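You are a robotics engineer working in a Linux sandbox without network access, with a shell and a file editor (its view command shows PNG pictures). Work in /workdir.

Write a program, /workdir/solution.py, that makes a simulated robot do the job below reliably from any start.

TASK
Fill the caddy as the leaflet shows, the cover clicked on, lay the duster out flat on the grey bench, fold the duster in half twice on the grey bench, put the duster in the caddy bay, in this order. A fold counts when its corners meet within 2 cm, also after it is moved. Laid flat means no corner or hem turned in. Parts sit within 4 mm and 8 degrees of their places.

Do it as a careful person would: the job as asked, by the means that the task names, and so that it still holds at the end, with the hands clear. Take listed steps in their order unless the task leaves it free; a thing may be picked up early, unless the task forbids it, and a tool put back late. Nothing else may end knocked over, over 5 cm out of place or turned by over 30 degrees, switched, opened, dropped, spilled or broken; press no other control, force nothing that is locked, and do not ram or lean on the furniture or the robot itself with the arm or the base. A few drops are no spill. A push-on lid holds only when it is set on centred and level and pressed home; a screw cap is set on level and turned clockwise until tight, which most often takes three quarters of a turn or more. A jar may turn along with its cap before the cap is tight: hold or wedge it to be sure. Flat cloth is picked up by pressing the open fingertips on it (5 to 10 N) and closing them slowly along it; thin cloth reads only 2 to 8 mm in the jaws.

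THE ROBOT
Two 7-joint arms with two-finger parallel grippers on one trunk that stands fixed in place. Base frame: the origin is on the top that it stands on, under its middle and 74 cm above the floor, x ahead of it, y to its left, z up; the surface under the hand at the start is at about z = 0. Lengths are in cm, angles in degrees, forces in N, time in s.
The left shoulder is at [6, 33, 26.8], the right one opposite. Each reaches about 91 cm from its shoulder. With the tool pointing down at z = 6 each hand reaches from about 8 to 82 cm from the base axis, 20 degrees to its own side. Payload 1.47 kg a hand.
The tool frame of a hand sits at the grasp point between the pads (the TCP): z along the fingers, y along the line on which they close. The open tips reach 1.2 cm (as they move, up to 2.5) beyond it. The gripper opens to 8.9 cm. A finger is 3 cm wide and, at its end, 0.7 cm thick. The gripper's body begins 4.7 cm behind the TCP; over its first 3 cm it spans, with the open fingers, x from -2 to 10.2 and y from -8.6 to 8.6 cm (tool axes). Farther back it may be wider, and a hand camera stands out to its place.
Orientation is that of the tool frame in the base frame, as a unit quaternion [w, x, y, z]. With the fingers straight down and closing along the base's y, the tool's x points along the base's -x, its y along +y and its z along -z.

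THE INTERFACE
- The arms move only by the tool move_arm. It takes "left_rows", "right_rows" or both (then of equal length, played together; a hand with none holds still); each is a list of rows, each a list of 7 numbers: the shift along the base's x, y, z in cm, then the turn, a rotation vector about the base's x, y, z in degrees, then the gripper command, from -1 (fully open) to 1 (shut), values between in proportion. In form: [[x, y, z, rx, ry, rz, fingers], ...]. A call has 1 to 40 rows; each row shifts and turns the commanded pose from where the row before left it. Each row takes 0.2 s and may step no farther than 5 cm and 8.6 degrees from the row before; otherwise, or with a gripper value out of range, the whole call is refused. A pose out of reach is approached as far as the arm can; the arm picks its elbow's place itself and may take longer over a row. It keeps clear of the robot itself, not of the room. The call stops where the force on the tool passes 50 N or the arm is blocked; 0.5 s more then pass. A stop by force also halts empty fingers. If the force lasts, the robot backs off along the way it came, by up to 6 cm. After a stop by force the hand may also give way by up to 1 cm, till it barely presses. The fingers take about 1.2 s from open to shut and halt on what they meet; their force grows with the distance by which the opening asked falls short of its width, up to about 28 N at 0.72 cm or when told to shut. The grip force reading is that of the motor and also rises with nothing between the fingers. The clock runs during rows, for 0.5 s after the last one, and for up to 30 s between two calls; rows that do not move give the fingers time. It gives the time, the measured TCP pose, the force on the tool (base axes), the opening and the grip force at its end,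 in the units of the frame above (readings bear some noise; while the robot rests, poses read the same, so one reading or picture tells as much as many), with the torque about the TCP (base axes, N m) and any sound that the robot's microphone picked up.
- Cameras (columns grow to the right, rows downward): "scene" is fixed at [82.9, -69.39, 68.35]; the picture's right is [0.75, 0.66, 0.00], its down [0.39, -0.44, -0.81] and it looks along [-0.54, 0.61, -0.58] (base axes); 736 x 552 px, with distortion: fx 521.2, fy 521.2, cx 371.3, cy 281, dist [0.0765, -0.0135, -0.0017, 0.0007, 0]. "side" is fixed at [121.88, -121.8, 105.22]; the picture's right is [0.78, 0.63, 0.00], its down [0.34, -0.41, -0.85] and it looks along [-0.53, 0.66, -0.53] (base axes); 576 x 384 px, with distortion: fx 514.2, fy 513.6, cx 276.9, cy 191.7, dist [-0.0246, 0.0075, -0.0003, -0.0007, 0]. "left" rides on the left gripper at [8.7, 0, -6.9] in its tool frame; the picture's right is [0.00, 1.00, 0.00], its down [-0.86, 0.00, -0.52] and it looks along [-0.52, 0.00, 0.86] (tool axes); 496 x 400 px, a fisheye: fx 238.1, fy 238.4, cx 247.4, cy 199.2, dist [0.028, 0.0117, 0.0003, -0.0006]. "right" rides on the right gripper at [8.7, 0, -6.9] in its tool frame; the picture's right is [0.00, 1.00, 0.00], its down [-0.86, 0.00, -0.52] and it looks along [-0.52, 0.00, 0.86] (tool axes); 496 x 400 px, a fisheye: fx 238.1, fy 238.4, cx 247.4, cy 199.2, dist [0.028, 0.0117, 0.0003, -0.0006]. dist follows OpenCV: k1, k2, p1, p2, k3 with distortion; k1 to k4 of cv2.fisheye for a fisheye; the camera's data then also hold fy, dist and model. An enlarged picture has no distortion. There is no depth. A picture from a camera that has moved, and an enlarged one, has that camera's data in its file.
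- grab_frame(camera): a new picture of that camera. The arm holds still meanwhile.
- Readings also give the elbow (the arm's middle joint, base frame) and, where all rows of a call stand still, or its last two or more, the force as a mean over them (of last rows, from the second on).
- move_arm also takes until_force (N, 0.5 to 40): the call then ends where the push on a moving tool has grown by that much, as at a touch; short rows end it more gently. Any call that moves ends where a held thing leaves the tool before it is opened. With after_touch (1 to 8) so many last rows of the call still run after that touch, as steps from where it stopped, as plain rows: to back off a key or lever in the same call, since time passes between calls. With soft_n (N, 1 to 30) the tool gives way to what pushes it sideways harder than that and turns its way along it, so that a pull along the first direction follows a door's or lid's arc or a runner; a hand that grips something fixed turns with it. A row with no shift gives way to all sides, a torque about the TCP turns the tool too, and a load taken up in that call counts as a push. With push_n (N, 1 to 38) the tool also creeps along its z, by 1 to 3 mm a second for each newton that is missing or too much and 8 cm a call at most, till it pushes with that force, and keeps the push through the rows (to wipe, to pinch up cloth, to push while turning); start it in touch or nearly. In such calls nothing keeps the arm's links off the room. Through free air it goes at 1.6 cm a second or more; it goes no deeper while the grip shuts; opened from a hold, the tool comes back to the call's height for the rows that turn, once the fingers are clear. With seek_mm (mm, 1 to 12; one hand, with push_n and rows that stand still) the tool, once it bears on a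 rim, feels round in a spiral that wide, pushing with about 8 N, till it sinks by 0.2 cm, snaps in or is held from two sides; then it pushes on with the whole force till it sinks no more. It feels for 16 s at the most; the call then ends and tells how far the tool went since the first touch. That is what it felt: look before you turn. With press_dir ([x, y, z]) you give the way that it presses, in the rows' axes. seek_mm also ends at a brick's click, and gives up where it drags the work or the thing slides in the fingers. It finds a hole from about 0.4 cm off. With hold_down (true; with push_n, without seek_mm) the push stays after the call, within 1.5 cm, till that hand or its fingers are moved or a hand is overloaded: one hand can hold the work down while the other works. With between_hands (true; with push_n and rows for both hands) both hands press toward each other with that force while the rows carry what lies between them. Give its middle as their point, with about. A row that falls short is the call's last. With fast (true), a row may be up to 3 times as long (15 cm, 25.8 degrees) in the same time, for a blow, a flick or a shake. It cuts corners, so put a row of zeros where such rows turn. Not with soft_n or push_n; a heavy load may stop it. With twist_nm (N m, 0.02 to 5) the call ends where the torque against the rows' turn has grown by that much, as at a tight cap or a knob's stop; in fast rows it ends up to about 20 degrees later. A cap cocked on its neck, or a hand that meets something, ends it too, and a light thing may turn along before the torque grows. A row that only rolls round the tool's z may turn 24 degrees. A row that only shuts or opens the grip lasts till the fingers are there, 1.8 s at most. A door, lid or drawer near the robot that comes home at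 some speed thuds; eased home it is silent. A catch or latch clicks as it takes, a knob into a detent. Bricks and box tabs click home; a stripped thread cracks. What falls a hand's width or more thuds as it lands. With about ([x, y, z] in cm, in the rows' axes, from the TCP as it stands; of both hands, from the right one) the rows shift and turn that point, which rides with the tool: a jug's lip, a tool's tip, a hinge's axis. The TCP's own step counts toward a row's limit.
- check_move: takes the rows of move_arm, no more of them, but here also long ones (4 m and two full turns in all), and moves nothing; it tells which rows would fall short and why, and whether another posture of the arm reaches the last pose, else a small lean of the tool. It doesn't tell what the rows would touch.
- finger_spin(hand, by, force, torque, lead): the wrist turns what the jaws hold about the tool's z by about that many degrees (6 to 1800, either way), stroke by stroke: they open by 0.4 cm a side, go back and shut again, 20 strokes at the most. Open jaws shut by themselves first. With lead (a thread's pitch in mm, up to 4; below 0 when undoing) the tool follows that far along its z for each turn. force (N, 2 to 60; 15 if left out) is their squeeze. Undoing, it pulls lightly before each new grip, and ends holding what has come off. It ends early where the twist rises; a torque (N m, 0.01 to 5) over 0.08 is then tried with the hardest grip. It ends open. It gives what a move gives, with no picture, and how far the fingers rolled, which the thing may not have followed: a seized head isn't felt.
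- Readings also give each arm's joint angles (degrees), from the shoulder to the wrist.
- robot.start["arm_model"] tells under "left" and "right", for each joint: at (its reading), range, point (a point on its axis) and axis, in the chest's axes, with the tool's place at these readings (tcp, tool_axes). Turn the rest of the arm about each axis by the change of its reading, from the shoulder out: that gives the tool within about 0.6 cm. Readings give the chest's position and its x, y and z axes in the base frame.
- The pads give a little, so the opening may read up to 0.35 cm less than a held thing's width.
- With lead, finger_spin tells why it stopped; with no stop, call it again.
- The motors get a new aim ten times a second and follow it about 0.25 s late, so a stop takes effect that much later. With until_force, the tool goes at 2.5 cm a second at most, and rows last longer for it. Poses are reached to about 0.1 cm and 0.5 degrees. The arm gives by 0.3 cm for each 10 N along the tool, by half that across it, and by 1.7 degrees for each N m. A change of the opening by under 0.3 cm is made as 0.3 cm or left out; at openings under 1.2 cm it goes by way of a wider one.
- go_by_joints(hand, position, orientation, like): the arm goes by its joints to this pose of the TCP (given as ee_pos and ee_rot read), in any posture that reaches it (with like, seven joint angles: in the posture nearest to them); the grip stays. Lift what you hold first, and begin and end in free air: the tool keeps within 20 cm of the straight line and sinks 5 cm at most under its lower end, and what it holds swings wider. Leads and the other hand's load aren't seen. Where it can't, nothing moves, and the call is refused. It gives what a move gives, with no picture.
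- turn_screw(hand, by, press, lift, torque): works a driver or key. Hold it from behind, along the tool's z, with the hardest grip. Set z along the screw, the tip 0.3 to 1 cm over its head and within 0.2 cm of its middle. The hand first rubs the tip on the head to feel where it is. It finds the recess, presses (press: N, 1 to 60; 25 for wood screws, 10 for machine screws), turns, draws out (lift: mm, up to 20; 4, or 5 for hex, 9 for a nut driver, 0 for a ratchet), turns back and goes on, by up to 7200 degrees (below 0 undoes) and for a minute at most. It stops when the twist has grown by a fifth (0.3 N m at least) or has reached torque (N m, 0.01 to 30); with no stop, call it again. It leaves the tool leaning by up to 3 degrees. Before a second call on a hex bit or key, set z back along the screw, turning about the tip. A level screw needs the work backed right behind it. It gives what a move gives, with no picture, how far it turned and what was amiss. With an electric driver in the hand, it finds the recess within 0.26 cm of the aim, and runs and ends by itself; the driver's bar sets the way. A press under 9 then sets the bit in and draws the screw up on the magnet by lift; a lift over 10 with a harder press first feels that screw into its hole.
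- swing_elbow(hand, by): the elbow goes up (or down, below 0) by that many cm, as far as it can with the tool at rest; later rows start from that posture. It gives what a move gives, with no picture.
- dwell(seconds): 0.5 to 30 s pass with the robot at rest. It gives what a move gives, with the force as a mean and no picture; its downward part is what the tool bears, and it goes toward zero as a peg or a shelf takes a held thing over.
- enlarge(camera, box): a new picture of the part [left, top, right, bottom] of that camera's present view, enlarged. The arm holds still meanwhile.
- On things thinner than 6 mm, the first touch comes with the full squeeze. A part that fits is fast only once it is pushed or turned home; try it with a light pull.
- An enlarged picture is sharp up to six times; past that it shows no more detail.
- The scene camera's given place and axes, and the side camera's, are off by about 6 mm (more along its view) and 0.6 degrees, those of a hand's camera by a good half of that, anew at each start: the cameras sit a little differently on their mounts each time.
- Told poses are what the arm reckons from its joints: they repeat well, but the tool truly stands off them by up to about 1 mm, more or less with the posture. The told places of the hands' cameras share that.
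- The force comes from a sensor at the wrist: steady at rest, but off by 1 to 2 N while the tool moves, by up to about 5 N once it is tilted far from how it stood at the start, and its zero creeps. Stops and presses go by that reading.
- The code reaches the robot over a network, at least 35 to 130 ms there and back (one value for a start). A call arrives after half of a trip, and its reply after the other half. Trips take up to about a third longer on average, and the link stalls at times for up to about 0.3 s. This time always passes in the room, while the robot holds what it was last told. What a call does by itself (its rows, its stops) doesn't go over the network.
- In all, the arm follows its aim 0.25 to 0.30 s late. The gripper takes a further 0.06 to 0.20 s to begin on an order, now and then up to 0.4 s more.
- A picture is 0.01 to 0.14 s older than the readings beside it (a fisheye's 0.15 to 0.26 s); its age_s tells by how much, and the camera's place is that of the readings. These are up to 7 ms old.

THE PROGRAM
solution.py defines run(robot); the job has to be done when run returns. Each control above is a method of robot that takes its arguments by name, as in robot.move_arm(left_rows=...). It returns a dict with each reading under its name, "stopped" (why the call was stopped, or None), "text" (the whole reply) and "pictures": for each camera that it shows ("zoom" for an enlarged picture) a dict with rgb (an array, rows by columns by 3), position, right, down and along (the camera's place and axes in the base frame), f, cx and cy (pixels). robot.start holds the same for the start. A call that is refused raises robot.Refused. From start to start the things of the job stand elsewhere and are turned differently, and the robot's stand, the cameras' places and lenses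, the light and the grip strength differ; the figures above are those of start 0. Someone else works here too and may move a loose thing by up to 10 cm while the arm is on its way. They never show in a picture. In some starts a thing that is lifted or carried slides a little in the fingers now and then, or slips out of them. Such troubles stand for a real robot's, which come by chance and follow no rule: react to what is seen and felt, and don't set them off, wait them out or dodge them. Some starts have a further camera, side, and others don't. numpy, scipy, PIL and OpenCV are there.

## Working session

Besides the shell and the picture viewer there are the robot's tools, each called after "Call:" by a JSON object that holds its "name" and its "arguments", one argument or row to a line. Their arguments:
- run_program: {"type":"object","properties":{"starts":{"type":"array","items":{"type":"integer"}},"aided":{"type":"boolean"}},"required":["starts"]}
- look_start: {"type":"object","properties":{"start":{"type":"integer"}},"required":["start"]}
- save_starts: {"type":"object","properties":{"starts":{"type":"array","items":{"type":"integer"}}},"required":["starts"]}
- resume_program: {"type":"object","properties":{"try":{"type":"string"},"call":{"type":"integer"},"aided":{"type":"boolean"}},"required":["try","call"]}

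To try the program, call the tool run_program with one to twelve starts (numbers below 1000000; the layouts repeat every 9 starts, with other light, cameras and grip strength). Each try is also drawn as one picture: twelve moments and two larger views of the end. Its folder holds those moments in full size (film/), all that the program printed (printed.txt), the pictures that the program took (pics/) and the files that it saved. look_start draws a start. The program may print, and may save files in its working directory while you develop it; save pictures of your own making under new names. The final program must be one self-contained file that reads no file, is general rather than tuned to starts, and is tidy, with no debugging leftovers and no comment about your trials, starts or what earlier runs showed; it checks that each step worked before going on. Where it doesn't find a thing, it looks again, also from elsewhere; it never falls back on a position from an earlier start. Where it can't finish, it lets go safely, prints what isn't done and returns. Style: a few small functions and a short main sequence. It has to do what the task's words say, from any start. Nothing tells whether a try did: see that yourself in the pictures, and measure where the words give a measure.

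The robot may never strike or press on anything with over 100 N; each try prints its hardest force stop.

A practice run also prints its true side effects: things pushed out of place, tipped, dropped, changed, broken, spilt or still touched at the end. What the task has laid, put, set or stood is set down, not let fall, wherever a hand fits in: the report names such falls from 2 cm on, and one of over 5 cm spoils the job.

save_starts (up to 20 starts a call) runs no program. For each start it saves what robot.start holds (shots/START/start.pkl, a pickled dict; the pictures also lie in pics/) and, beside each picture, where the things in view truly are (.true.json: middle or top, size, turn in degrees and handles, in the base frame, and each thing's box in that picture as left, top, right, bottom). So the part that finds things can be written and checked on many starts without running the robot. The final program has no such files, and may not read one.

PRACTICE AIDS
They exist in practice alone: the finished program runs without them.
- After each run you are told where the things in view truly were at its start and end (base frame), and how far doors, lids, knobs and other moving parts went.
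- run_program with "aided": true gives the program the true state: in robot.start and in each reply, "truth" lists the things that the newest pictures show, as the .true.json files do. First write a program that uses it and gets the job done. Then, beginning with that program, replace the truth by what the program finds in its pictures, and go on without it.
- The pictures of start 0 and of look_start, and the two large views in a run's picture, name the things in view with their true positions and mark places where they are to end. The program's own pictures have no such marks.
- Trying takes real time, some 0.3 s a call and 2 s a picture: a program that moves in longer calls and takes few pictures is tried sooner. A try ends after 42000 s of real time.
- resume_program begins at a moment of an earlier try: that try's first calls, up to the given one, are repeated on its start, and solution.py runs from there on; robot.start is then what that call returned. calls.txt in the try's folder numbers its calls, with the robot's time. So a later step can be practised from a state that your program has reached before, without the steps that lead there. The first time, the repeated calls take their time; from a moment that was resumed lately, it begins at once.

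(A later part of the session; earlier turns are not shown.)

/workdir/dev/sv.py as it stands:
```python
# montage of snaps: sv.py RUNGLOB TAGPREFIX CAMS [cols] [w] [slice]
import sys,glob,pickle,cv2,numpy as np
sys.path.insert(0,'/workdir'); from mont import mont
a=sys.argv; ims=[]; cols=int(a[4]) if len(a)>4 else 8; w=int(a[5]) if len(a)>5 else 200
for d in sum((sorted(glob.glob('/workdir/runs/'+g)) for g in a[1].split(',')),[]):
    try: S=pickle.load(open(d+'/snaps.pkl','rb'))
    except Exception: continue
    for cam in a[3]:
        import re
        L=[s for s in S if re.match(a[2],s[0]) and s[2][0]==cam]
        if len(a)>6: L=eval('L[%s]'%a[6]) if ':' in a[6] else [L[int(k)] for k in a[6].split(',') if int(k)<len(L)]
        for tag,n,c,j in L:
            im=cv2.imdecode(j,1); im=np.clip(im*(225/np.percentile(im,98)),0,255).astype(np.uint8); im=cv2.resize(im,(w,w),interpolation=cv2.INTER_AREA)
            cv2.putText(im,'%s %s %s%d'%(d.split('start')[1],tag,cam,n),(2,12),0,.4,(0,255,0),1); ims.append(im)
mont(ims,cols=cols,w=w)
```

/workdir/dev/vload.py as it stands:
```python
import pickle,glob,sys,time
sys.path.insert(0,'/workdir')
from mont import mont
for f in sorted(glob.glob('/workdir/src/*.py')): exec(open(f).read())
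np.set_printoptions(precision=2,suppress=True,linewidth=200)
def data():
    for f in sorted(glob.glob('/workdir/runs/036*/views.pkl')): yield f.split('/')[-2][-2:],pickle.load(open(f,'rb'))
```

```bash
cd /workdir && python3 dev/sv.py 059_start142,059_start144,059_start145,059_start148,059_start150,059_start151 c0 lrs 6 260 -3:
```

```text
(no output)
```

View /tmp/m.png

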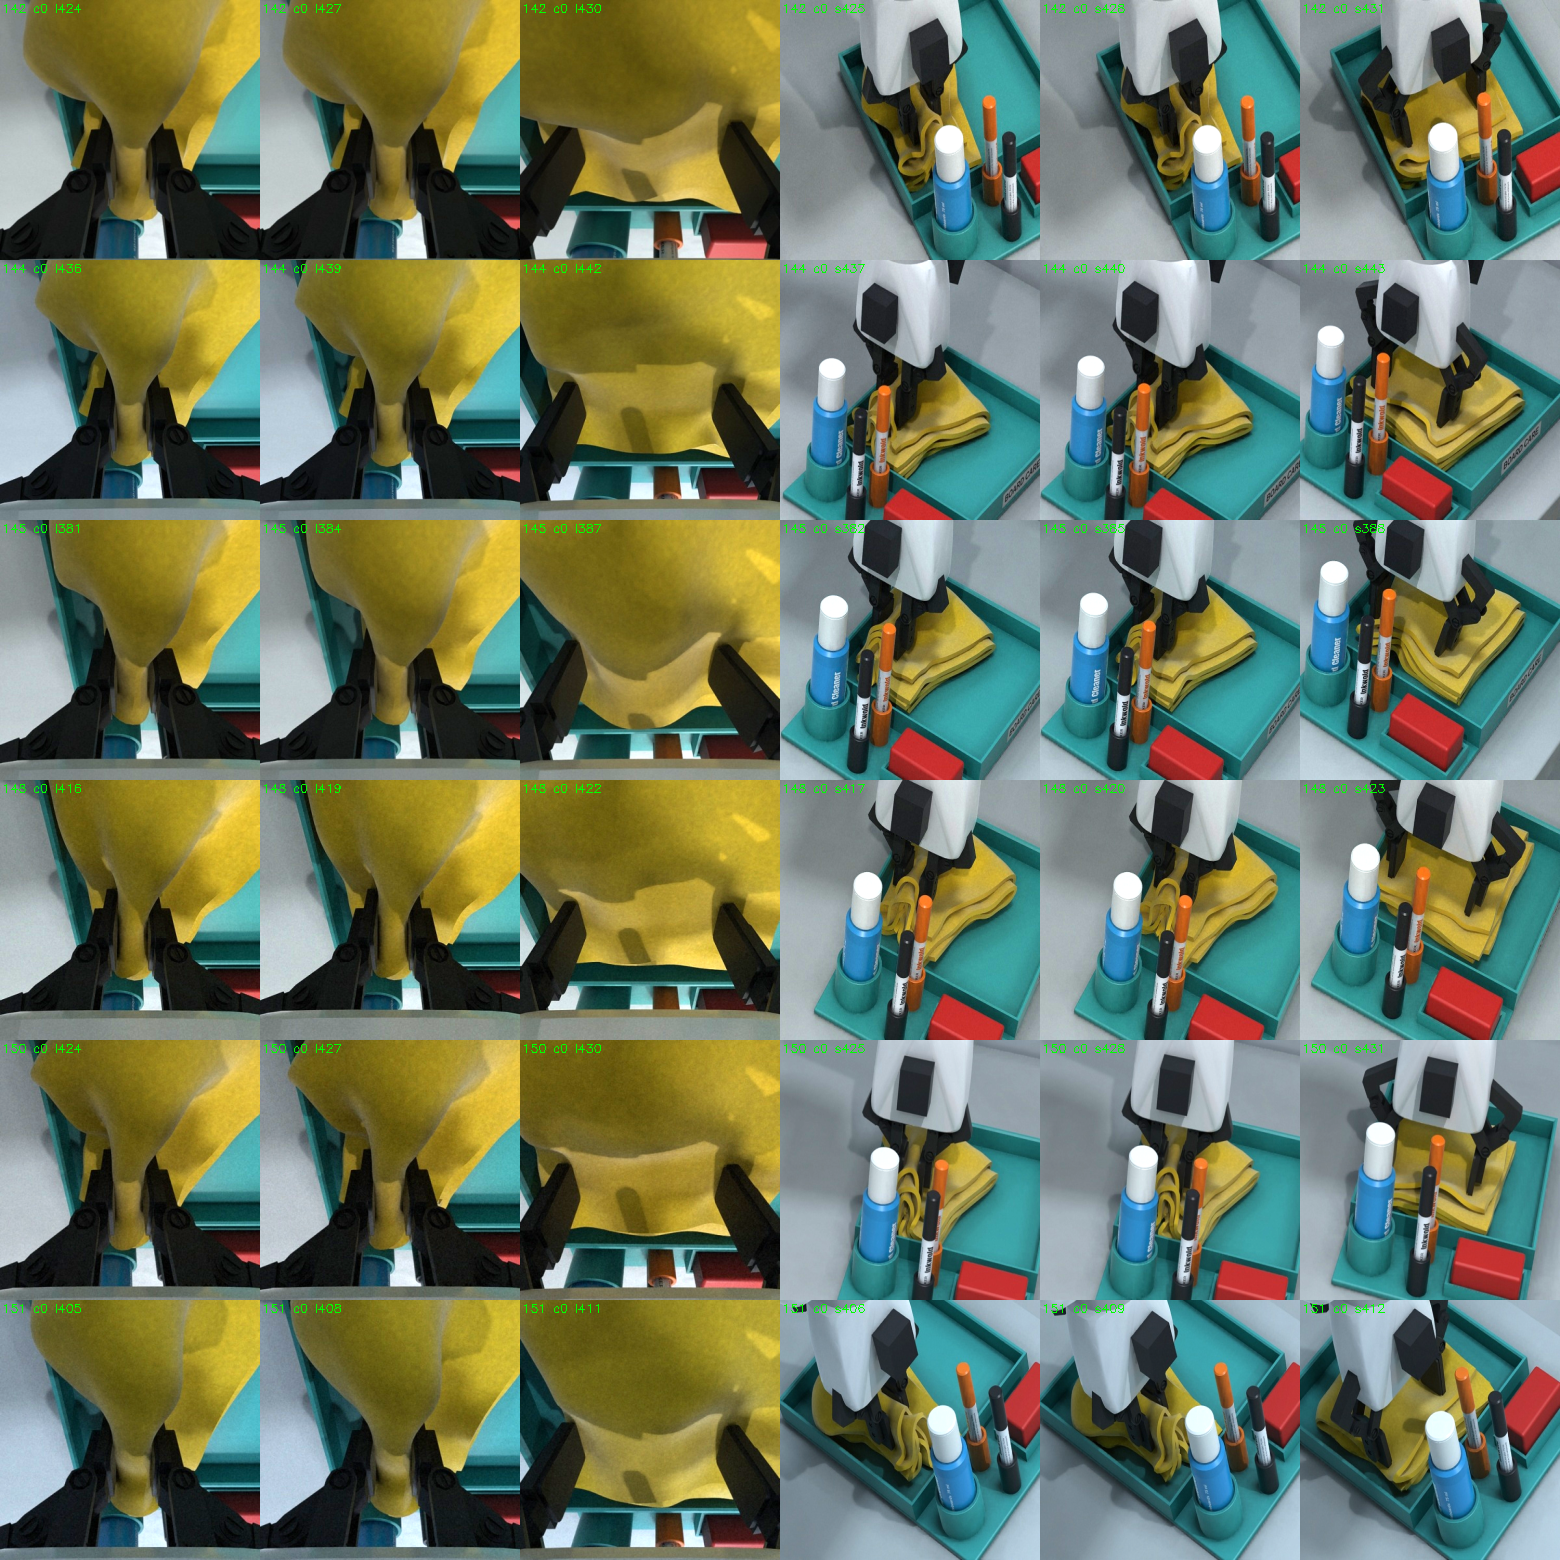

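```bash
cd /workdir
cat dev/cv.py; grep -E "SEE|TIPS|TRY|'push_n': 10" runs/059_start146/log.txt | sed -e 's/move_arm.*-1\]}//' -e 's/F\[[^]]*\]//g' | cut -c1-170 | tail -48
```

```text
# python3 dev/cv.py RUNDIR [first last] : the first view of each look at the duster, with outline and true corners
exec(open('/workdir/dev/vload.py').read())
ims=[]
for d in sys.argv[1].split(','):
  D=pickle.load(open(glob.glob('/workdir/runs/'+d)[0]+'/views.pkl','rb')); I=[i for i,v in enumerate(D) if 'outline' in v]
  for i in (I if len(sys.argv)<3 else eval('I[%s]'%sys.argv[2])):
    v=D[i-2]; V=View(v['pic'],v['hand'],v['fix']); o=D[i]['outline']; c=middle(o)
    a=np.arange(-20,20,.1); G=np.stack(np.meshgrid(c[0]-a,c[1]-a,[.4],indexing='ij'),-1)[:,:,0]; P=V.project(G).astype(np.float32)
    im=np.clip(cv2.remap(V.rgb,P[...,0],P[...,1],cv2.INTER_CUBIC)[...,::-1]*(125/np.median(V.rgb)),0,255).astype(np.uint8).copy()
    px=lambda q:(int((c[1]-q[1]+20)*10),int((c[0]-q[0]+20)*10))
    for q in o[::3]: cv2.circle(im,px(q),0,(255,0,0),2)
    for t in D[i]['truth'] or []:
        if t['name']=='duster':
            for k,q in enumerate(t['own_corners']): cv2.circle(im,px(q),3,(0,0,255),-1); cv2.putText(im,str(k),px(q),0,.6,(0,0,200),2)
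    cv2.putText(im,d[-2:]+' #%d'%D[i]['n'],(5,15),0,.5,(0,255,0)); ims.append(im)
mont(ims,cols=min(len(ims),int(sys.argv[3]) if len(sys.argv)>3 else 4),w=int(sys.argv[4]) if len(sys.argv)>4 else 340)
[199 #95]    l [46.51 24.37 15.02]  w0.0 
[243 #116]    l [48.7  18.62  9.53]  w1.35 stopped in row 3 (left hand): it sank and bears again, or is the left tool went since the first touch: [0.01, -0.02, -3.18]
[592 #275] SEE open 0.29 top 6.4 [[37.9,8.1,0.3],[30.5,1.3,0.4],[17.4,13.6,0.3],[36.1,20.4,0.6]] d [10.  12.4 18.  19.9 19.9 21.2]
[592 #275] TIPS -0.4 c1:0.4 -2.6 c0:5.0 -0.7 c0:0.5 -2.5 c0:3.3 -0.8 c3:0.2 -0.4 c2:0.3 -1.3 c2:7.1
[592 #275] TRY c2:0.3 c1:0.4 24
[592 #275] TRY c3:0.2 c2:0.3 8
[645 #285]    l [21.99 16.89  3.29]  w0.6 r [33.89  6.07  3.43]  w1.08 
[713 #315] SEE open 0.44 top 5.4 [[25.2,-12.0,0.3],[22.3,-9.9,1.2],[8.4,12.7,0.3],[35.5,5.5,0.5]] d [ 3.6 20.3 20.3 26.5 28.  29.9]
[713 #315] TIPS -0.7 c0:0.3 -0.6 c3:0.4 -0.9 c2:0.1 -1.2 c1:2.3
[713 #315] TRY c0:0.3 c3:0.4 70
[752 #325]    l [31.14  8.13  2.92]  w0.45 r [21.16 -7.75  3.84]  w0.81 
[814 #351] SEE open 0.51 top 3.8 [[27.9,-14.1,0.3],[28.7,-12.1,0.8],[37.4,2.5,0.3],[51.0,0.4,0.4]] d [ 2.2 13.8 17.  19.1 25.6 27.3]
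[814 #351] TIPS -0.5 c3:0.2 -1.9 c2:10.6 -1.5 c2:12.9 -2.3 c1:2.6 -1.4 c0:0.4
[814 #351] TRY c0:0.4 c3:0.2 80
[849 #362]    l [47.18  3.58  2.75]  w0.45 r [26.48 -9.11  3.17]  w1.05 
[924 #395] SEE open 0.46 top 3.5 [[31.0,-15.7,0.5],[29.8,-14.4,1.4],[37.7,-0.5,0.3],[51.7,3.9,0.4]] d [ 1.8 14.7 16.  16.6 28.5 28.5]
[924 #395] TIPS -1.8 c0:3.8 -0.5 c3:0.2 -2.0 c2:12.3 -1.0 c2:12.8 -0.7 c1:3.1 -0.9 c0:0.3
[924 #395] TRY c0:0.3 c3:0.2 80
[957 #406]    l [47.39  6.33  2.77]  w0.48 r [ 27.39 -12.74   3.62]  w0.63 
[1026 #435] SEE open 0.50 top 3.9 [[26.8,6.6,1.7],[26.9,-6.2,1.3],[35.1,6.8,0.3],[52.8,5.5,0.4]] d [ 8.3 12.8 15.4 17.7 26.  28.4]
[1026 #435] TIPS -1.3 c1:3.0 -0.6 c3:0.2 -2.5 c2:9.5 -1.3 c1:3.9
[1026 #435] TRY c1:3.0 c3:0.2 80
[1050 #443]    l [48.47  7.68  2.77]  w0.45 r [23.13 -5.17  3.06]  w0.75 
[1118 #473] SEE open 0.49 top 3.9 [[26.1,9.9,0.4],[26.8,-9.5,1.1],[29.8,10.9,0.3],[52.3,4.2,0.4]] d [ 3.8 19.4 20.6 23.5 26.8 28.9]
[1118 #473] TIPS -0.9 c1:4.0 -2.3 c3:4.1 -0.5 c3:0.2 -2.4 c2:3.2
[1118 #473] TRY c1:4.0 c3:0.2 80
[1141 #481]    l [48.12  6.93  2.79]  w0.6 r [26.27 -7.24  3.52]  w1.29 
[1204 #510] SEE open 0.44 top 3.7 [[27.8,10.1,0.5],[26.3,-12.1,1.7],[28.9,7.9,0.8],[52.1,1.2,0.3]] d [ 2.5 20.2 22.3 24.1 25.9 29. ]
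[1204 #510] TIPS -0.6 c3:0.2 -0.5 c0:0.2 -1.1 c1:2.7
[1204 #510] TRY c3:0.2 c0:0.2 80
[1204 #510] TRY c0:0.2 c1:2.7 80
[1246 #519]    l [32.78  7.53  3.07]  w0.84 r [ 30.79 -11.19   3.24]  w0.84 
[1322 #553] SEE open 0.47 top 3.4 [[10.3,11.9,0.3],[20.3,-10.2,1.6],[11.1,11.0,0.9],[37.7,20.3,1.7]] d [ 1.2 23.1 24.3 28.2 28.7 35.1]
[1322 #553] TIPS -1.7 c3:0.9 -0.2 c0:0.3 -1.2 c1:1.1
[1322 #553] TRY c3:0.9 c0:0.3 81
[1359 #562]    l [33.55 14.93  2.98]  w0.84 r [13.6   8.09  3.04]  w0.99 
[1452 #605] SEE open 0.49 top 3.4 [[12.6,13.2,0.3],[34.2,-5.4,2.1],[13.0,13.3,0.9],[31.5,34.5,1.1]] d [ 0.4 28.1 28.3 28.5 28.5 40. ]
[1452 #605] TIPS -1.9 c3:0.3 -0.2 c2:0.2 -1.8 c1:1.2
[1452 #605] TRY c2:0.2 c1:1.2 56
[1452 #605] TRY c1:1.2 c2:0.2 13
[1499 #613]    l [18.16 15.37  3.49]  w0.84 r [32.85  1.64  3.2 ]  w0.81 
[1559 #639] SEE open 0.47 top 3.7 [[8.1,6.6,0.3],[27.7,-14.3,1.3],[9.0,6.7,0.9],[32.0,22.1,1.5]] d [ 0.9 27.7 28.1 28.5 28.7 36.7]
[1559 #639] TIPS -1.8 c1:0.6 -2.1 c3:0.5 -0.4 c0:0.3
[1559 #639] TRY c3:0.5 c0:0.3 80
[1559 #639] TRY c0:0.3 c3:0.5 0
[1602 #648]    l [29.28 16.11  2.94]  w0.84 r [12.5   3.8   3.24]  w1.08 
```

```bash
cd /workdir && grep -n -E "PRINT|orange" runs/059_start141/log.txt | cut -c1-170 | head -50
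```

```text
8:[94 #51] find orange marker [ 32.19 -26.48   1.25] yaw 106 up 1.00 0.75
16:[120 #62] PRINT Setback (placing the bottle): it slipped out of the fingers
22:[151 #79] find orange marker [ 32.16 -26.55   1.25] yaw 119 up 1.00 0.76
66:[375 #178] fit 1 ['orange marker'] [ 0.04 -0.02  0.  ] 0.77
67:[376 #180] fit 1 ['orange marker'] [-0.03 -0.14  0.  ] 0.64
70:[387 #185] PRINT Setback (placing the orange marker): it slipped out of the fingers
72:[410 #195] fit 2 ['orange marker'] [ 0.03  0.38 -0.07] 0.21
73:[424 #202] find orange marker [ 36.77 -11.89   0.57] yaw 70 up 0.00 0.85
77:[437 #207] fit 1 ['orange marker'] [-0.18 -0.17  0.  ] 0.84
78:[438 #209] fit 1 ['orange marker'] [-0.19 -0.04  0.  ] 0.88
81:[446 #213] PRINT Setback (placing the orange marker): it slipped out of the fingers
83:[461 #221] fit 2 ['orange marker'] [-0.09  0.21 -1.36] 0.19
84:[482 #230] find orange marker [40.11 -5.03  0.83] yaw 74 up 0.00 0.86
88:[491 #235] fit 1 ['orange marker'] [-0.08 -0.09 -0.  ] 0.79
89:[493 #237] fit 1 ['orange marker'] [-0.11 -0.04  0.  ] 0.82
95:[543 #253] fit 2 ['orange marker'] [-0.27  0.56 -2.07] 0.39
96:[543 #253] PRINT Setback (placing the orange marker): the orange marker is not in its seat
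98:[557 #260] fit 2 ['orange marker'] [-0.32  0.1  -0.92] 0.20
99:[578 #270] find orange marker [31.2  40.28  1.38] yaw 157 up -0.00 0.90
103:[591 #276] fit 1 ['orange marker'] [-0.79 -0.42  0.  ] 0.80
104:[591 #276] PRINT Setback (placing the orange marker): the orange marker has moved
106:[598 #281] fit 2 ['orange marker'] [0.2  0.65 0.42] 0.16
107:[604 #285] find orange marker [31.05 40.16  1.29] yaw 44 up 0.00 0.91
111:[610 #288] fit 1 ['orange marker'] [-0.71 -0.32  0.  ] 0.80
112:[610 #288] PRINT Setback (placing the orange marker): the orange marker has moved
114:[632 #299] fit 2 ['orange marker'] [ 0.26 -0.43 -0.85] 0.28
115:[642 #303] find orange marker [31.13 40.2   1.39] yaw -145 up -0.00 0.92
119:[648 #306] fit 1 ['orange marker'] [-0.72 -0.3   0.  ] 0.80
120:[648 #306] PRINT Setback (placing the orange marker): the orange marker has moved
122:[656 #311] fit 2 ['orange marker'] [-0.51  0.07 -1.81] 0.37
123:[664 #315] find orange marker [31.17 40.24  1.96] yaw -168 up -0.00 0.87
127:[671 #318] fit 1 ['orange marker'] [-0.32 -0.14  0.  ] 0.79
128:[673 #320] fit 1 ['orange marker'] [-0.59 -0.29 -0.  ] 0.78
129:[673 #320] PRINT Setback (placing the orange marker): the orange marker has moved
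131:[683 #326] fit 2 ['orange marker'] [-0.36  0.22 -0.02] 0.27
132:[688 #330] find orange marker [31.1  40.18  1.53] yaw -158 up -0.00 0.89
136:[692 #333] fit 1 ['orange marker'] [-0.6  -0.25  0.  ] 0.80
137:[694 #335] fit 1 ['orange marker'] [-0.99 -0.51  0.  ] 0.80
138:[694 #335] PRINT Setback (placing the orange marker): the orange marker has moved
139:[696 #336] PRINT Not done: placing the orange marker
```

```bash
cd /workdir && wc -l src/*.py && cat src/h_fold.py
```

```text
   69 src/a_base.py
  278 src/b_arm.py
  170 src/c_sight.py
   57 src/d_things.py
   98 src/e_eyes.py
  201 src/f_parts.py
  121 src/g_duster.py
  301 src/h_fold.py
   30 src/z_main.py
 1325 total


# ---------------------------------------------------------------- handling the duster

PINCH = 4.5
BITE = .9
HELD = 4.2
LAYER = .45
LOW = 1.5
SHORT = 5.1
BAY = np.array([4, 0, .6])
# The duster's sides after no, one and two folds, and how far its outline may stray from them.
SIZES = [((SIDE, SIDE), 1), ((30, 14.7), 2), ((14.8, 14.8), 2.3)]
HALVE = [(-24, 16, 0, 0), (-12, 11.5, 15, 0), (-3, 3.5, 26, 0), (0, 1.3, 30, 0), (-.5, 2, 30, 3), (3, 7, 30, 3), (3, 16, 10, 3)]
OVER_RIM = [(-14, 29, 0, 0), (-14, 11, 0, 0), (-8, 7, 0, 0), (-3.5, 5, 0, 0), (6, 4.4, 0, 0), (5.4, 2, 0, 0), (5.4, .8, 0, 0),
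            (2, 1.5, 0, 8.7), (2, 15, 0, 8.7)]
TRAIL = [(-2, 36, 0, 0), (-8, 32, 0, 0), (3, 17, 0, 0), (15, 2, 0, 0), (15, -.3, 0, 0), (17, 1.5, 0, 4), (17, 15, 0, 4)]
HOLDS = list(product((1, -1), (0, -12, 12, -24, 24)))
ROLLS = {True: [(15, 0), (40, 0)], False: [(15, 0), (30, -15)]}
MILD = [hold for hold in HOLDS if abs(hold[1]) < 20]


def across(outward, side, tilt):
    """Tool axes that close along a direction, with the camera on one side or the other."""
    return down(bearing(outward) + 90 * side, tilt)


def ways_along(origin, ahead, axes, steps):
    """Waypoints for the fingertips, each given as distance ahead, height, forward lean of the wrist and opening."""
    return [by_tips(origin + far * ahead + z * UP, lean(bearing(ahead), roll) @ axes, width) for far, z, roll, width in steps]


def pinch_ways(hem, outward, hold, width=PINCH, bite=BITE):
    """Four waypoints: down onto the cloth with the outer finger just inside a hem, and up again shut."""
    return ways_along(hem - bite * outward, -outward, across(outward, *hold),
                      [(9, 18, 0, width), (width / 2, 5, 0, width), (width / 2, .5, 0, width), (width - .3, 3.5, 0, 0)])


def set_down_ways(hem, outward, axes, z):
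    """Nine waypoints that put a pinched hem down at a place, undo the pinch and stroke its pleat out."""
    return ways_along(hem - HELD * outward, outward, axes,
                      [(1.3, z + 1.5, 0, 0), (0, z - .3, 0, 0), (0, -.3, 0, 0), (2.3, z, 0, 5), (2.3, 5, 0, 5),
                       (-3.2, 5, 0, 1.3), (-3.2, .2, 0, 1.3), (0, .5, 0, 7.7), (0, 15, 0, 7.7)])


def trail_ways(hem, ahead, axes, roll):
    """Four waypoints that trail the hanging duster ahead, its lower hem coming to lie at a place."""
    return ways_along(hem, ahead, axes, [(3, 33, roll, 0), (-2, 27, roll, 0), (4, 23.3, roll, 0), (20, 6.5, 0, 0)])


def part(stroke, first, last=None):
    return {hand: path[first:last] for hand, path in stroke.items()}


def rub(rig, stroke, force):
    """Presses the fingertips on the cloth at a waypoint, and opens or shuts them along it for the next one.

    Shut fingers first part a little and settle. Then the hand shifts so that the inner finger stays put.
    """
    rig.move(part(stroke, 0, 1), .5, until_force=3)
    first = max(rig.asked[hand] or max(rig.width(hand) + .8, 1.3) for hand in stroke)
    last = max(next(iter(stroke.values()))[1][2], .5)
    widths = np.r_[np.arange(first, max(last, 1.2), np.copysign(.45, last - first)), [last] * 4]
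    rows = {}
    for hand, (here, there, *_) in stroke.items():
        way = unit(at_height(there[0] - here[0], 0))
        rows[hand] = [[0, 0, 0, 0, 0, 0, width] for width in [here[2]] * 4 + [first] * 7] + [
            [*way * abs(now - then) / 2 + (tip_length(now) - tip_length(then)) * UP, 0, 0, 0, now * (now > 1.2)]
            for then, now in zip(widths, widths[1:])]
    rig.play(rows, push_n=force, press_dir=[0, 0, -1])


def pinch(rig, stroke, layers):
    """Takes up so many layers of cloth by a stroke's first waypoints."""
    rig.move(part(stroke, 1, 2))
    rub(rig, part(stroke, 2), 10)
    if any(not LAYER * (layers - .5) < rig.width(hand) < 3 for hand in stroke):
        rig.grip(stroke, PINCH)
        raise Setback('the pinch missed the cloth')


def lay(rig, stroke):
    """Takes the cloth through a stroke whose last three waypoints let go of it."""
    rig.move(part(stroke, 0, -3), 1.5, LAYER / 2)
    rig.move(part(stroke, -3, -2), .4)
    rig.move(part(stroke, -2), 2)


def lay_pressed(rig, stroke, force=7):
    """Takes the cloth through a stroke, and undoes the pinch with the fingertips pressed on it."""
    rig.move(part(stroke, 0, -3), 1.5, LAYER / 2)
    rub(rig, part(stroke, -3), force)
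    rig.move(part(stroke, -1))


def lay_smooth(rig, stroke):
    """Takes the cloth through a stroke that ends with setting its hem down."""
    lay_pressed(rig, part(stroke, 0, -4))
    lay_pressed(rig, part(stroke, -4), 4)


def spread_paths(corner, inward, along, hem, ahead, asides):
    """The (cost, path) options for a hand that takes a corner, with the trailing at each of two distances aside."""
    for hold, later, (roll, last) in product(HOLDS, HOLDS, ROLLS[ahead[0] > 0]):
        axes = lean(bearing(ahead), last) @ across(ahead, *later)
        path = pinch_ways(corner + 1.5 * along, -inward, hold)
        path += ways_along(corner + 1.5 * along, inward, path[0][1], [(7, 13, 0, 0)])
        narrow, wide = (trail_ways(hem + aside, ahead, axes, roll) + set_down_ways(hem + aside + SIDE * ahead, ahead, axes, LOW)
                        for aside in asides)
        path = [(*wide[0][:2], PINCH)] + path[1:] + narrow + narrow[3::-1] + wide
        twist = Rotation.from_matrix(axes @ path[1][1].T).magnitude()
        if twist < 2.6:
            yield twist + 2 * (hold[0] != later[0]) + (abs(hold[1]) + abs(later[1]) + roll / 4 + abs(last)) / 40, path


def spreads(rig, squares, tips):
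    """The strokes that could lay the duster out by the two ends of a hem, on the best of the squares that will do."""
    (_, first, (onward, first_in)), (_, second, (second_in, back)) = tips
    corners = (first, first_in, onward), (second, second_in, back)
    narrow = np.linalg.norm(np.subtract(*(corner + HELD * inward + 1.5 * along for corner, inward, along in corners))) / 2
    options = []
    for (cost, place, away), sign in product(squares, (1, -1)):
        ahead, left = sign * away, np.cross(UP, away)
        if len(options) < 80 and unit(np.cross(second - first, UP)) @ ahead > -.4:
            paths = {hand: list(spread_paths(*corner, place - SIDE / 2 * ahead, ahead,
                                             np.outer([np.clip(narrow - .5, 7, 12), 14], side * left)))
                     for hand, side, corner in zip(HANDS, (1, -1), corners[::-sign])}
            options += [(cost + extra, stroke, place, ahead) for extra, stroke in rig.pairs(paths)]
    return options


def spread(rig, eyes, options):
    """Lifts the duster with both hands, pulls it taut between them and lays it out."""
    _, stroke, place, ahead = rig.take_up(options)
    pinch(rig, stroke, 1)
    eyes.duster, eyes.trailed = place, ahead
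    rig.move(part(stroke, 3, 6), 2.5, LAYER / 2)
    rig.move(part(stroke, 22, 23), .4, LAYER / 2, until_force=2)
    narrow, wide = (np.linalg.norm(stroke['left'][k][0] - stroke['right'][k][0]) for k in (5, 22))
    share = max(np.linalg.norm(rig.pose('left')[0] - rig.pose('right')[0]) - .6 - narrow, 0) / (wide - narrow)
    lay_smooth(rig, {h: [between(*ways, share) for ways in zip(path[6:18], path[23:])] for h, path in stroke.items()})


def first_fold_paths(hem, onward, spine, ahead):
    """The (cost, path) options for a hand that lifts the duster by the middle of a hem and trails both halves out."""
    for (side, tilt), later in product(HOLDS, (0, -12, 12)):
        path = pinch_ways(hem, onward, (side, tilt), bite=-PINCH / 2)
        path += ways_along(hem, onward, path[0][1], [(-2, 16, 0, 0)])
        path += ways_along(spine, ahead, across(ahead, side, tilt + later), HALVE)
        yield abs(tilt) / 25 + abs(later) / 12, path


def first_folds(rig, squares, corners):
    """The strokes that could fold the flat duster."""
    options, hems = [], (corners + np.roll(corners, -1, 0)) / 2
    hems += 1.5 * unit(corners.mean(0) - hems)
    for (cost, place, away), sign in product(squares, (1, -1)):
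        ahead, left = sign * away, np.cross(UP, away)
        if len(options) < 160:
            ends = np.roll(hems, -np.argmax(hems @ left), 0)[::2]
            onward, half = sign * np.cross(unit(ends[0] - ends[1]), UP), np.linalg.norm(ends[0] - ends[1]) / 2 - .3
            strip = place + [(12, 15, 0), (-3, 15, 0), (-3, -15, 0), (12, -15, 0)] @ turn(UP, bearing(ahead)).T
            cost += 3 * (rig.choose(second_folds(strip)) is None)
            paths = {hand: list(first_fold_paths(end, onward, place + 12 * ahead + side * half * left, ahead))
                     for hand, end, side in zip(HANDS, ends, (1, -1))}
            options += [(cost + extra, stroke, -ahead) for extra, stroke in rig.pairs(paths)]
    return options


def fold_once(rig, eyes, corners):
    """Folds the flat duster. Gives the way that the hems come to face."""
    _, stroke, way = rig.take_up(first_folds(rig, lanes(eyes), corners))
    pinch(rig, stroke, 1)
    lay(rig, part(stroke, 3))
    return way


def second_folds(corners):
    """The strokes that could fold a strip's third side onto its first, where the pinched hem flips flat as it is let go."""
    start, end = corners[2:].mean(0), corners[:2].mean(0)
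    ahead = unit(end - start)
    for hand, (side, tilt), later in product(HANDS, HOLDS, (0, -12, 12)):
        axes = across(-ahead, side, tilt + later)
        path = pinch_ways(start, -ahead, (side, tilt))
        path += ways_along(start, ahead, axes, [(8.6, 7, 12, 0), (15.6, 9.5, 28, 0)])
        path += ways_along(end - SHORT * ahead, ahead, axes,
                           [(-3.3, 7, 35, 0), (0, 3, 35, 0), (-.9, 3.7, 35, 3.2), (2, 7.5, 35, 3.2), (2, 15, 15, 3.2)])
        yield abs(tilt) / 25 + abs(later) / 8, {hand: path}, ahead


def fold_again(rig, corners):
    """Folds the strip. Gives the way that the end which it moved comes to face."""
    _, stroke, way = rig.take_up(second_folds(np.roll(corners, 1, 0)))
    pinch(rig, stroke, 2)
    lay(rig, part(stroke, 3))
    return way


def sweeps(corners):
    """The strokes that could brush a turned-back hem out toward the first side."""
    ahead = np.cross(unit(corners[1] - corners[0]), UP)
    for hand, hold in product(HANDS, MILD):
        steps = [(-12, 18, 0, 1.5), (-12, 3.8, 0, 1.5), (-8, 3, 0, 1.5), (.5, 2.8, 0, 1.5), (.5, 15, 0, 1.5)]
        yield abs(hold[1]) / 12, {hand: ways_along(.4 * corners[0] + .6 * corners[1], ahead, across(ahead, *hold), steps)}


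def carries(rig, cost, hand, lift, paths):
    """The option, if any is safe, of a lifting stroke and the best of some strokes to go on with."""
    now = rig.posture(hand, lift[-1])
    best = rig.choose([(cost + np.abs(rig.posture(hand, path[0]) - now).max() / 120, {hand: path}) for path in paths], ['caddy'])
    return [(best[0], {hand: lift}, best[1])] if best else []


def carry(rig, eyes, options, layers):
    """Lifts the duster with one hand and lays it down elsewhere. Gives the turn that it got."""
    _, lift, onward = rig.take_up(options, ['caddy'])
    pinch(rig, lift, layers)
    rig.move(part(lift, 3), 1.5, LAYER / 2)
    rig.begin(onward)
    hand, = lift
    eyes.duster = at_height(onward[hand][-5][0], 0)
    lay_pressed(rig, onward)
    return onward[hand][0][1] @ lift[hand][0][1].T


def shelvings(rig, eyes, corners):
    """The ways to lift the folded duster by its first fold and trail its loose corners into the bay."""
    along = unit(corners[2] - corners[3])
    hem, outward = corners[3] + 4.2 * along, np.cross(UP, along)
    p, axes = eyes.poses['caddy']
    frames = [axes @ turn(UP, quarter) for quarter in (90, 180, 270)]
    for hand, hold in product(HANDS, MILD):
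        lift = pinch_ways(hem, outward, hold, 8.5, 1.3)
        lift += ways_along(hem, -outward, lift[0][1], [(13, 11, 0, 0), (13, 29, 0, 0)])
        yield from carries(rig, abs(hold[1]) / 12, hand, lift, [
            ways_along(p + axes @ BAY + 3.1 * frame[:, 1], frame[:, 0], across(frame[:, 0], *hold), OVER_RIM) for frame in frames])


def hauls(rig, eyes, outline, loose):
    """The ways to lift the top layer alone, best by a loose corner, so that the duster falls open, and trail it over the bench."""
    (_, place, away), *_ = lanes(eyes)
    for (like, corner, (along, inward)), hand, hold in product(tips_of(outline), HANDS, MILD):
        lift = pinch_ways(corner + 2.2 * along, -inward, hold, min(3 + rig.whim / 2, PINCH), .8)
        lift += ways_along(corner, inward, lift[0][1], [(7, 33, 0, 0)])
        yield from carries(rig, abs(hold[1]) / 12 - like + np.linalg.norm(corner - loose) / 10, hand, lift, [
            ways_along(place, ahead, across(ahead, side, 0), TRAIL)
            for ahead in (turn(UP, 30) @ away, turn(UP, -30) @ away) for side in (1, -1)])


def hem_ends(eyes, outline):
    """Pairs of the outline's pointed places, counter-clockwise, with the doubt that they are the two ends of a hem.

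    The hem that trailed in the last laying is the one to trust.
    """
    tips, rated = list(tips_of(outline)), []
    for i, j in permutations(range(len(tips)), 2):
        (one, here, _), (other, there, _) = tips[i], tips[j]
        length = np.linalg.norm(there - here)
        straight = np.linalg.norm(np.linspace(here, there, 20)[:, None] - outline, axis=2).min(1).max() < 2
        passed = sum(max(0, 1 + tip[0] / 1.5) for tip in (tips * 2)[i + 1:j + len(tips) * (j < i)])
        if 14 < length < SIDE + 2:
            rated.append((3 * passed - one - other - 2 * (straight and length > SIDE - 3) + (here + there) @ eyes.trailed / 20
                          + eyes.rig.chance.random() * eyes.rig.whim / 4, (tips[i], tips[j])))
    return sorted(rated, key=lambda entry: entry[0])


def open_out(rig, eyes, outline, loose, folded):
    """Spreads the duster with both hands or, if it is folded or out of their reach, shakes it out with one."""
    squares, options = lanes(eyes), []
    for doubt, tips in hem_ends(eyes, outline):
        if not folded and all(cost > 3 * doubt + 4 for cost, *_ in options):
            options += [(cost + 3 * doubt, *rest) for cost, *rest in spreads(rig, squares, tips)]
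    if options:
        spread(rig, eyes, options)
    else:
        carry(rig, eyes, hauls(rig, eyes, outline, loose), 1)


def tend_duster(rig, eyes, folds):
    """Looks at the duster and takes it one step further; folds lists the directions of those made so far."""
    outline, views = see_duster(eyes)
    corners, stray = box_of(outline, folds[0] if folds else heading(0))
    sides, slack = SIZES[len(folds)]
    stray = max(stray, *np.abs(np.linalg.norm(corners - np.roll(corners, -1, 0), axis=1) - sides * 2))
    creased = len(folds) == 2 and creasing(views, corners) > .08
    p, axes = eyes.poses['caddy']
    if stray > slack or creased and rig.whim > 1:
        open_out(rig, eyes, outline, corners[0], bool(folds))
        folds.clear()
    elif not folds:
        folds.append(fold_once(rig, eyes, corners))
    elif len(folds) == 1:
        folds.append(fold_again(rig, corners))
    elif creased:
        rig.move(rig.take_up(sweeps(np.roll(corners, 1, 0)), ['caddy'])[1], 1.5)
        raise Setback('a hem was turned back')
    elif np.abs((outline - p) @ axes - BAY).max() > 9.7:
        folds[0] = carry(rig, eyes, shelvings(rig, eyes, corners), 4) @ folds[0]
    else:
        return True
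    return False
```

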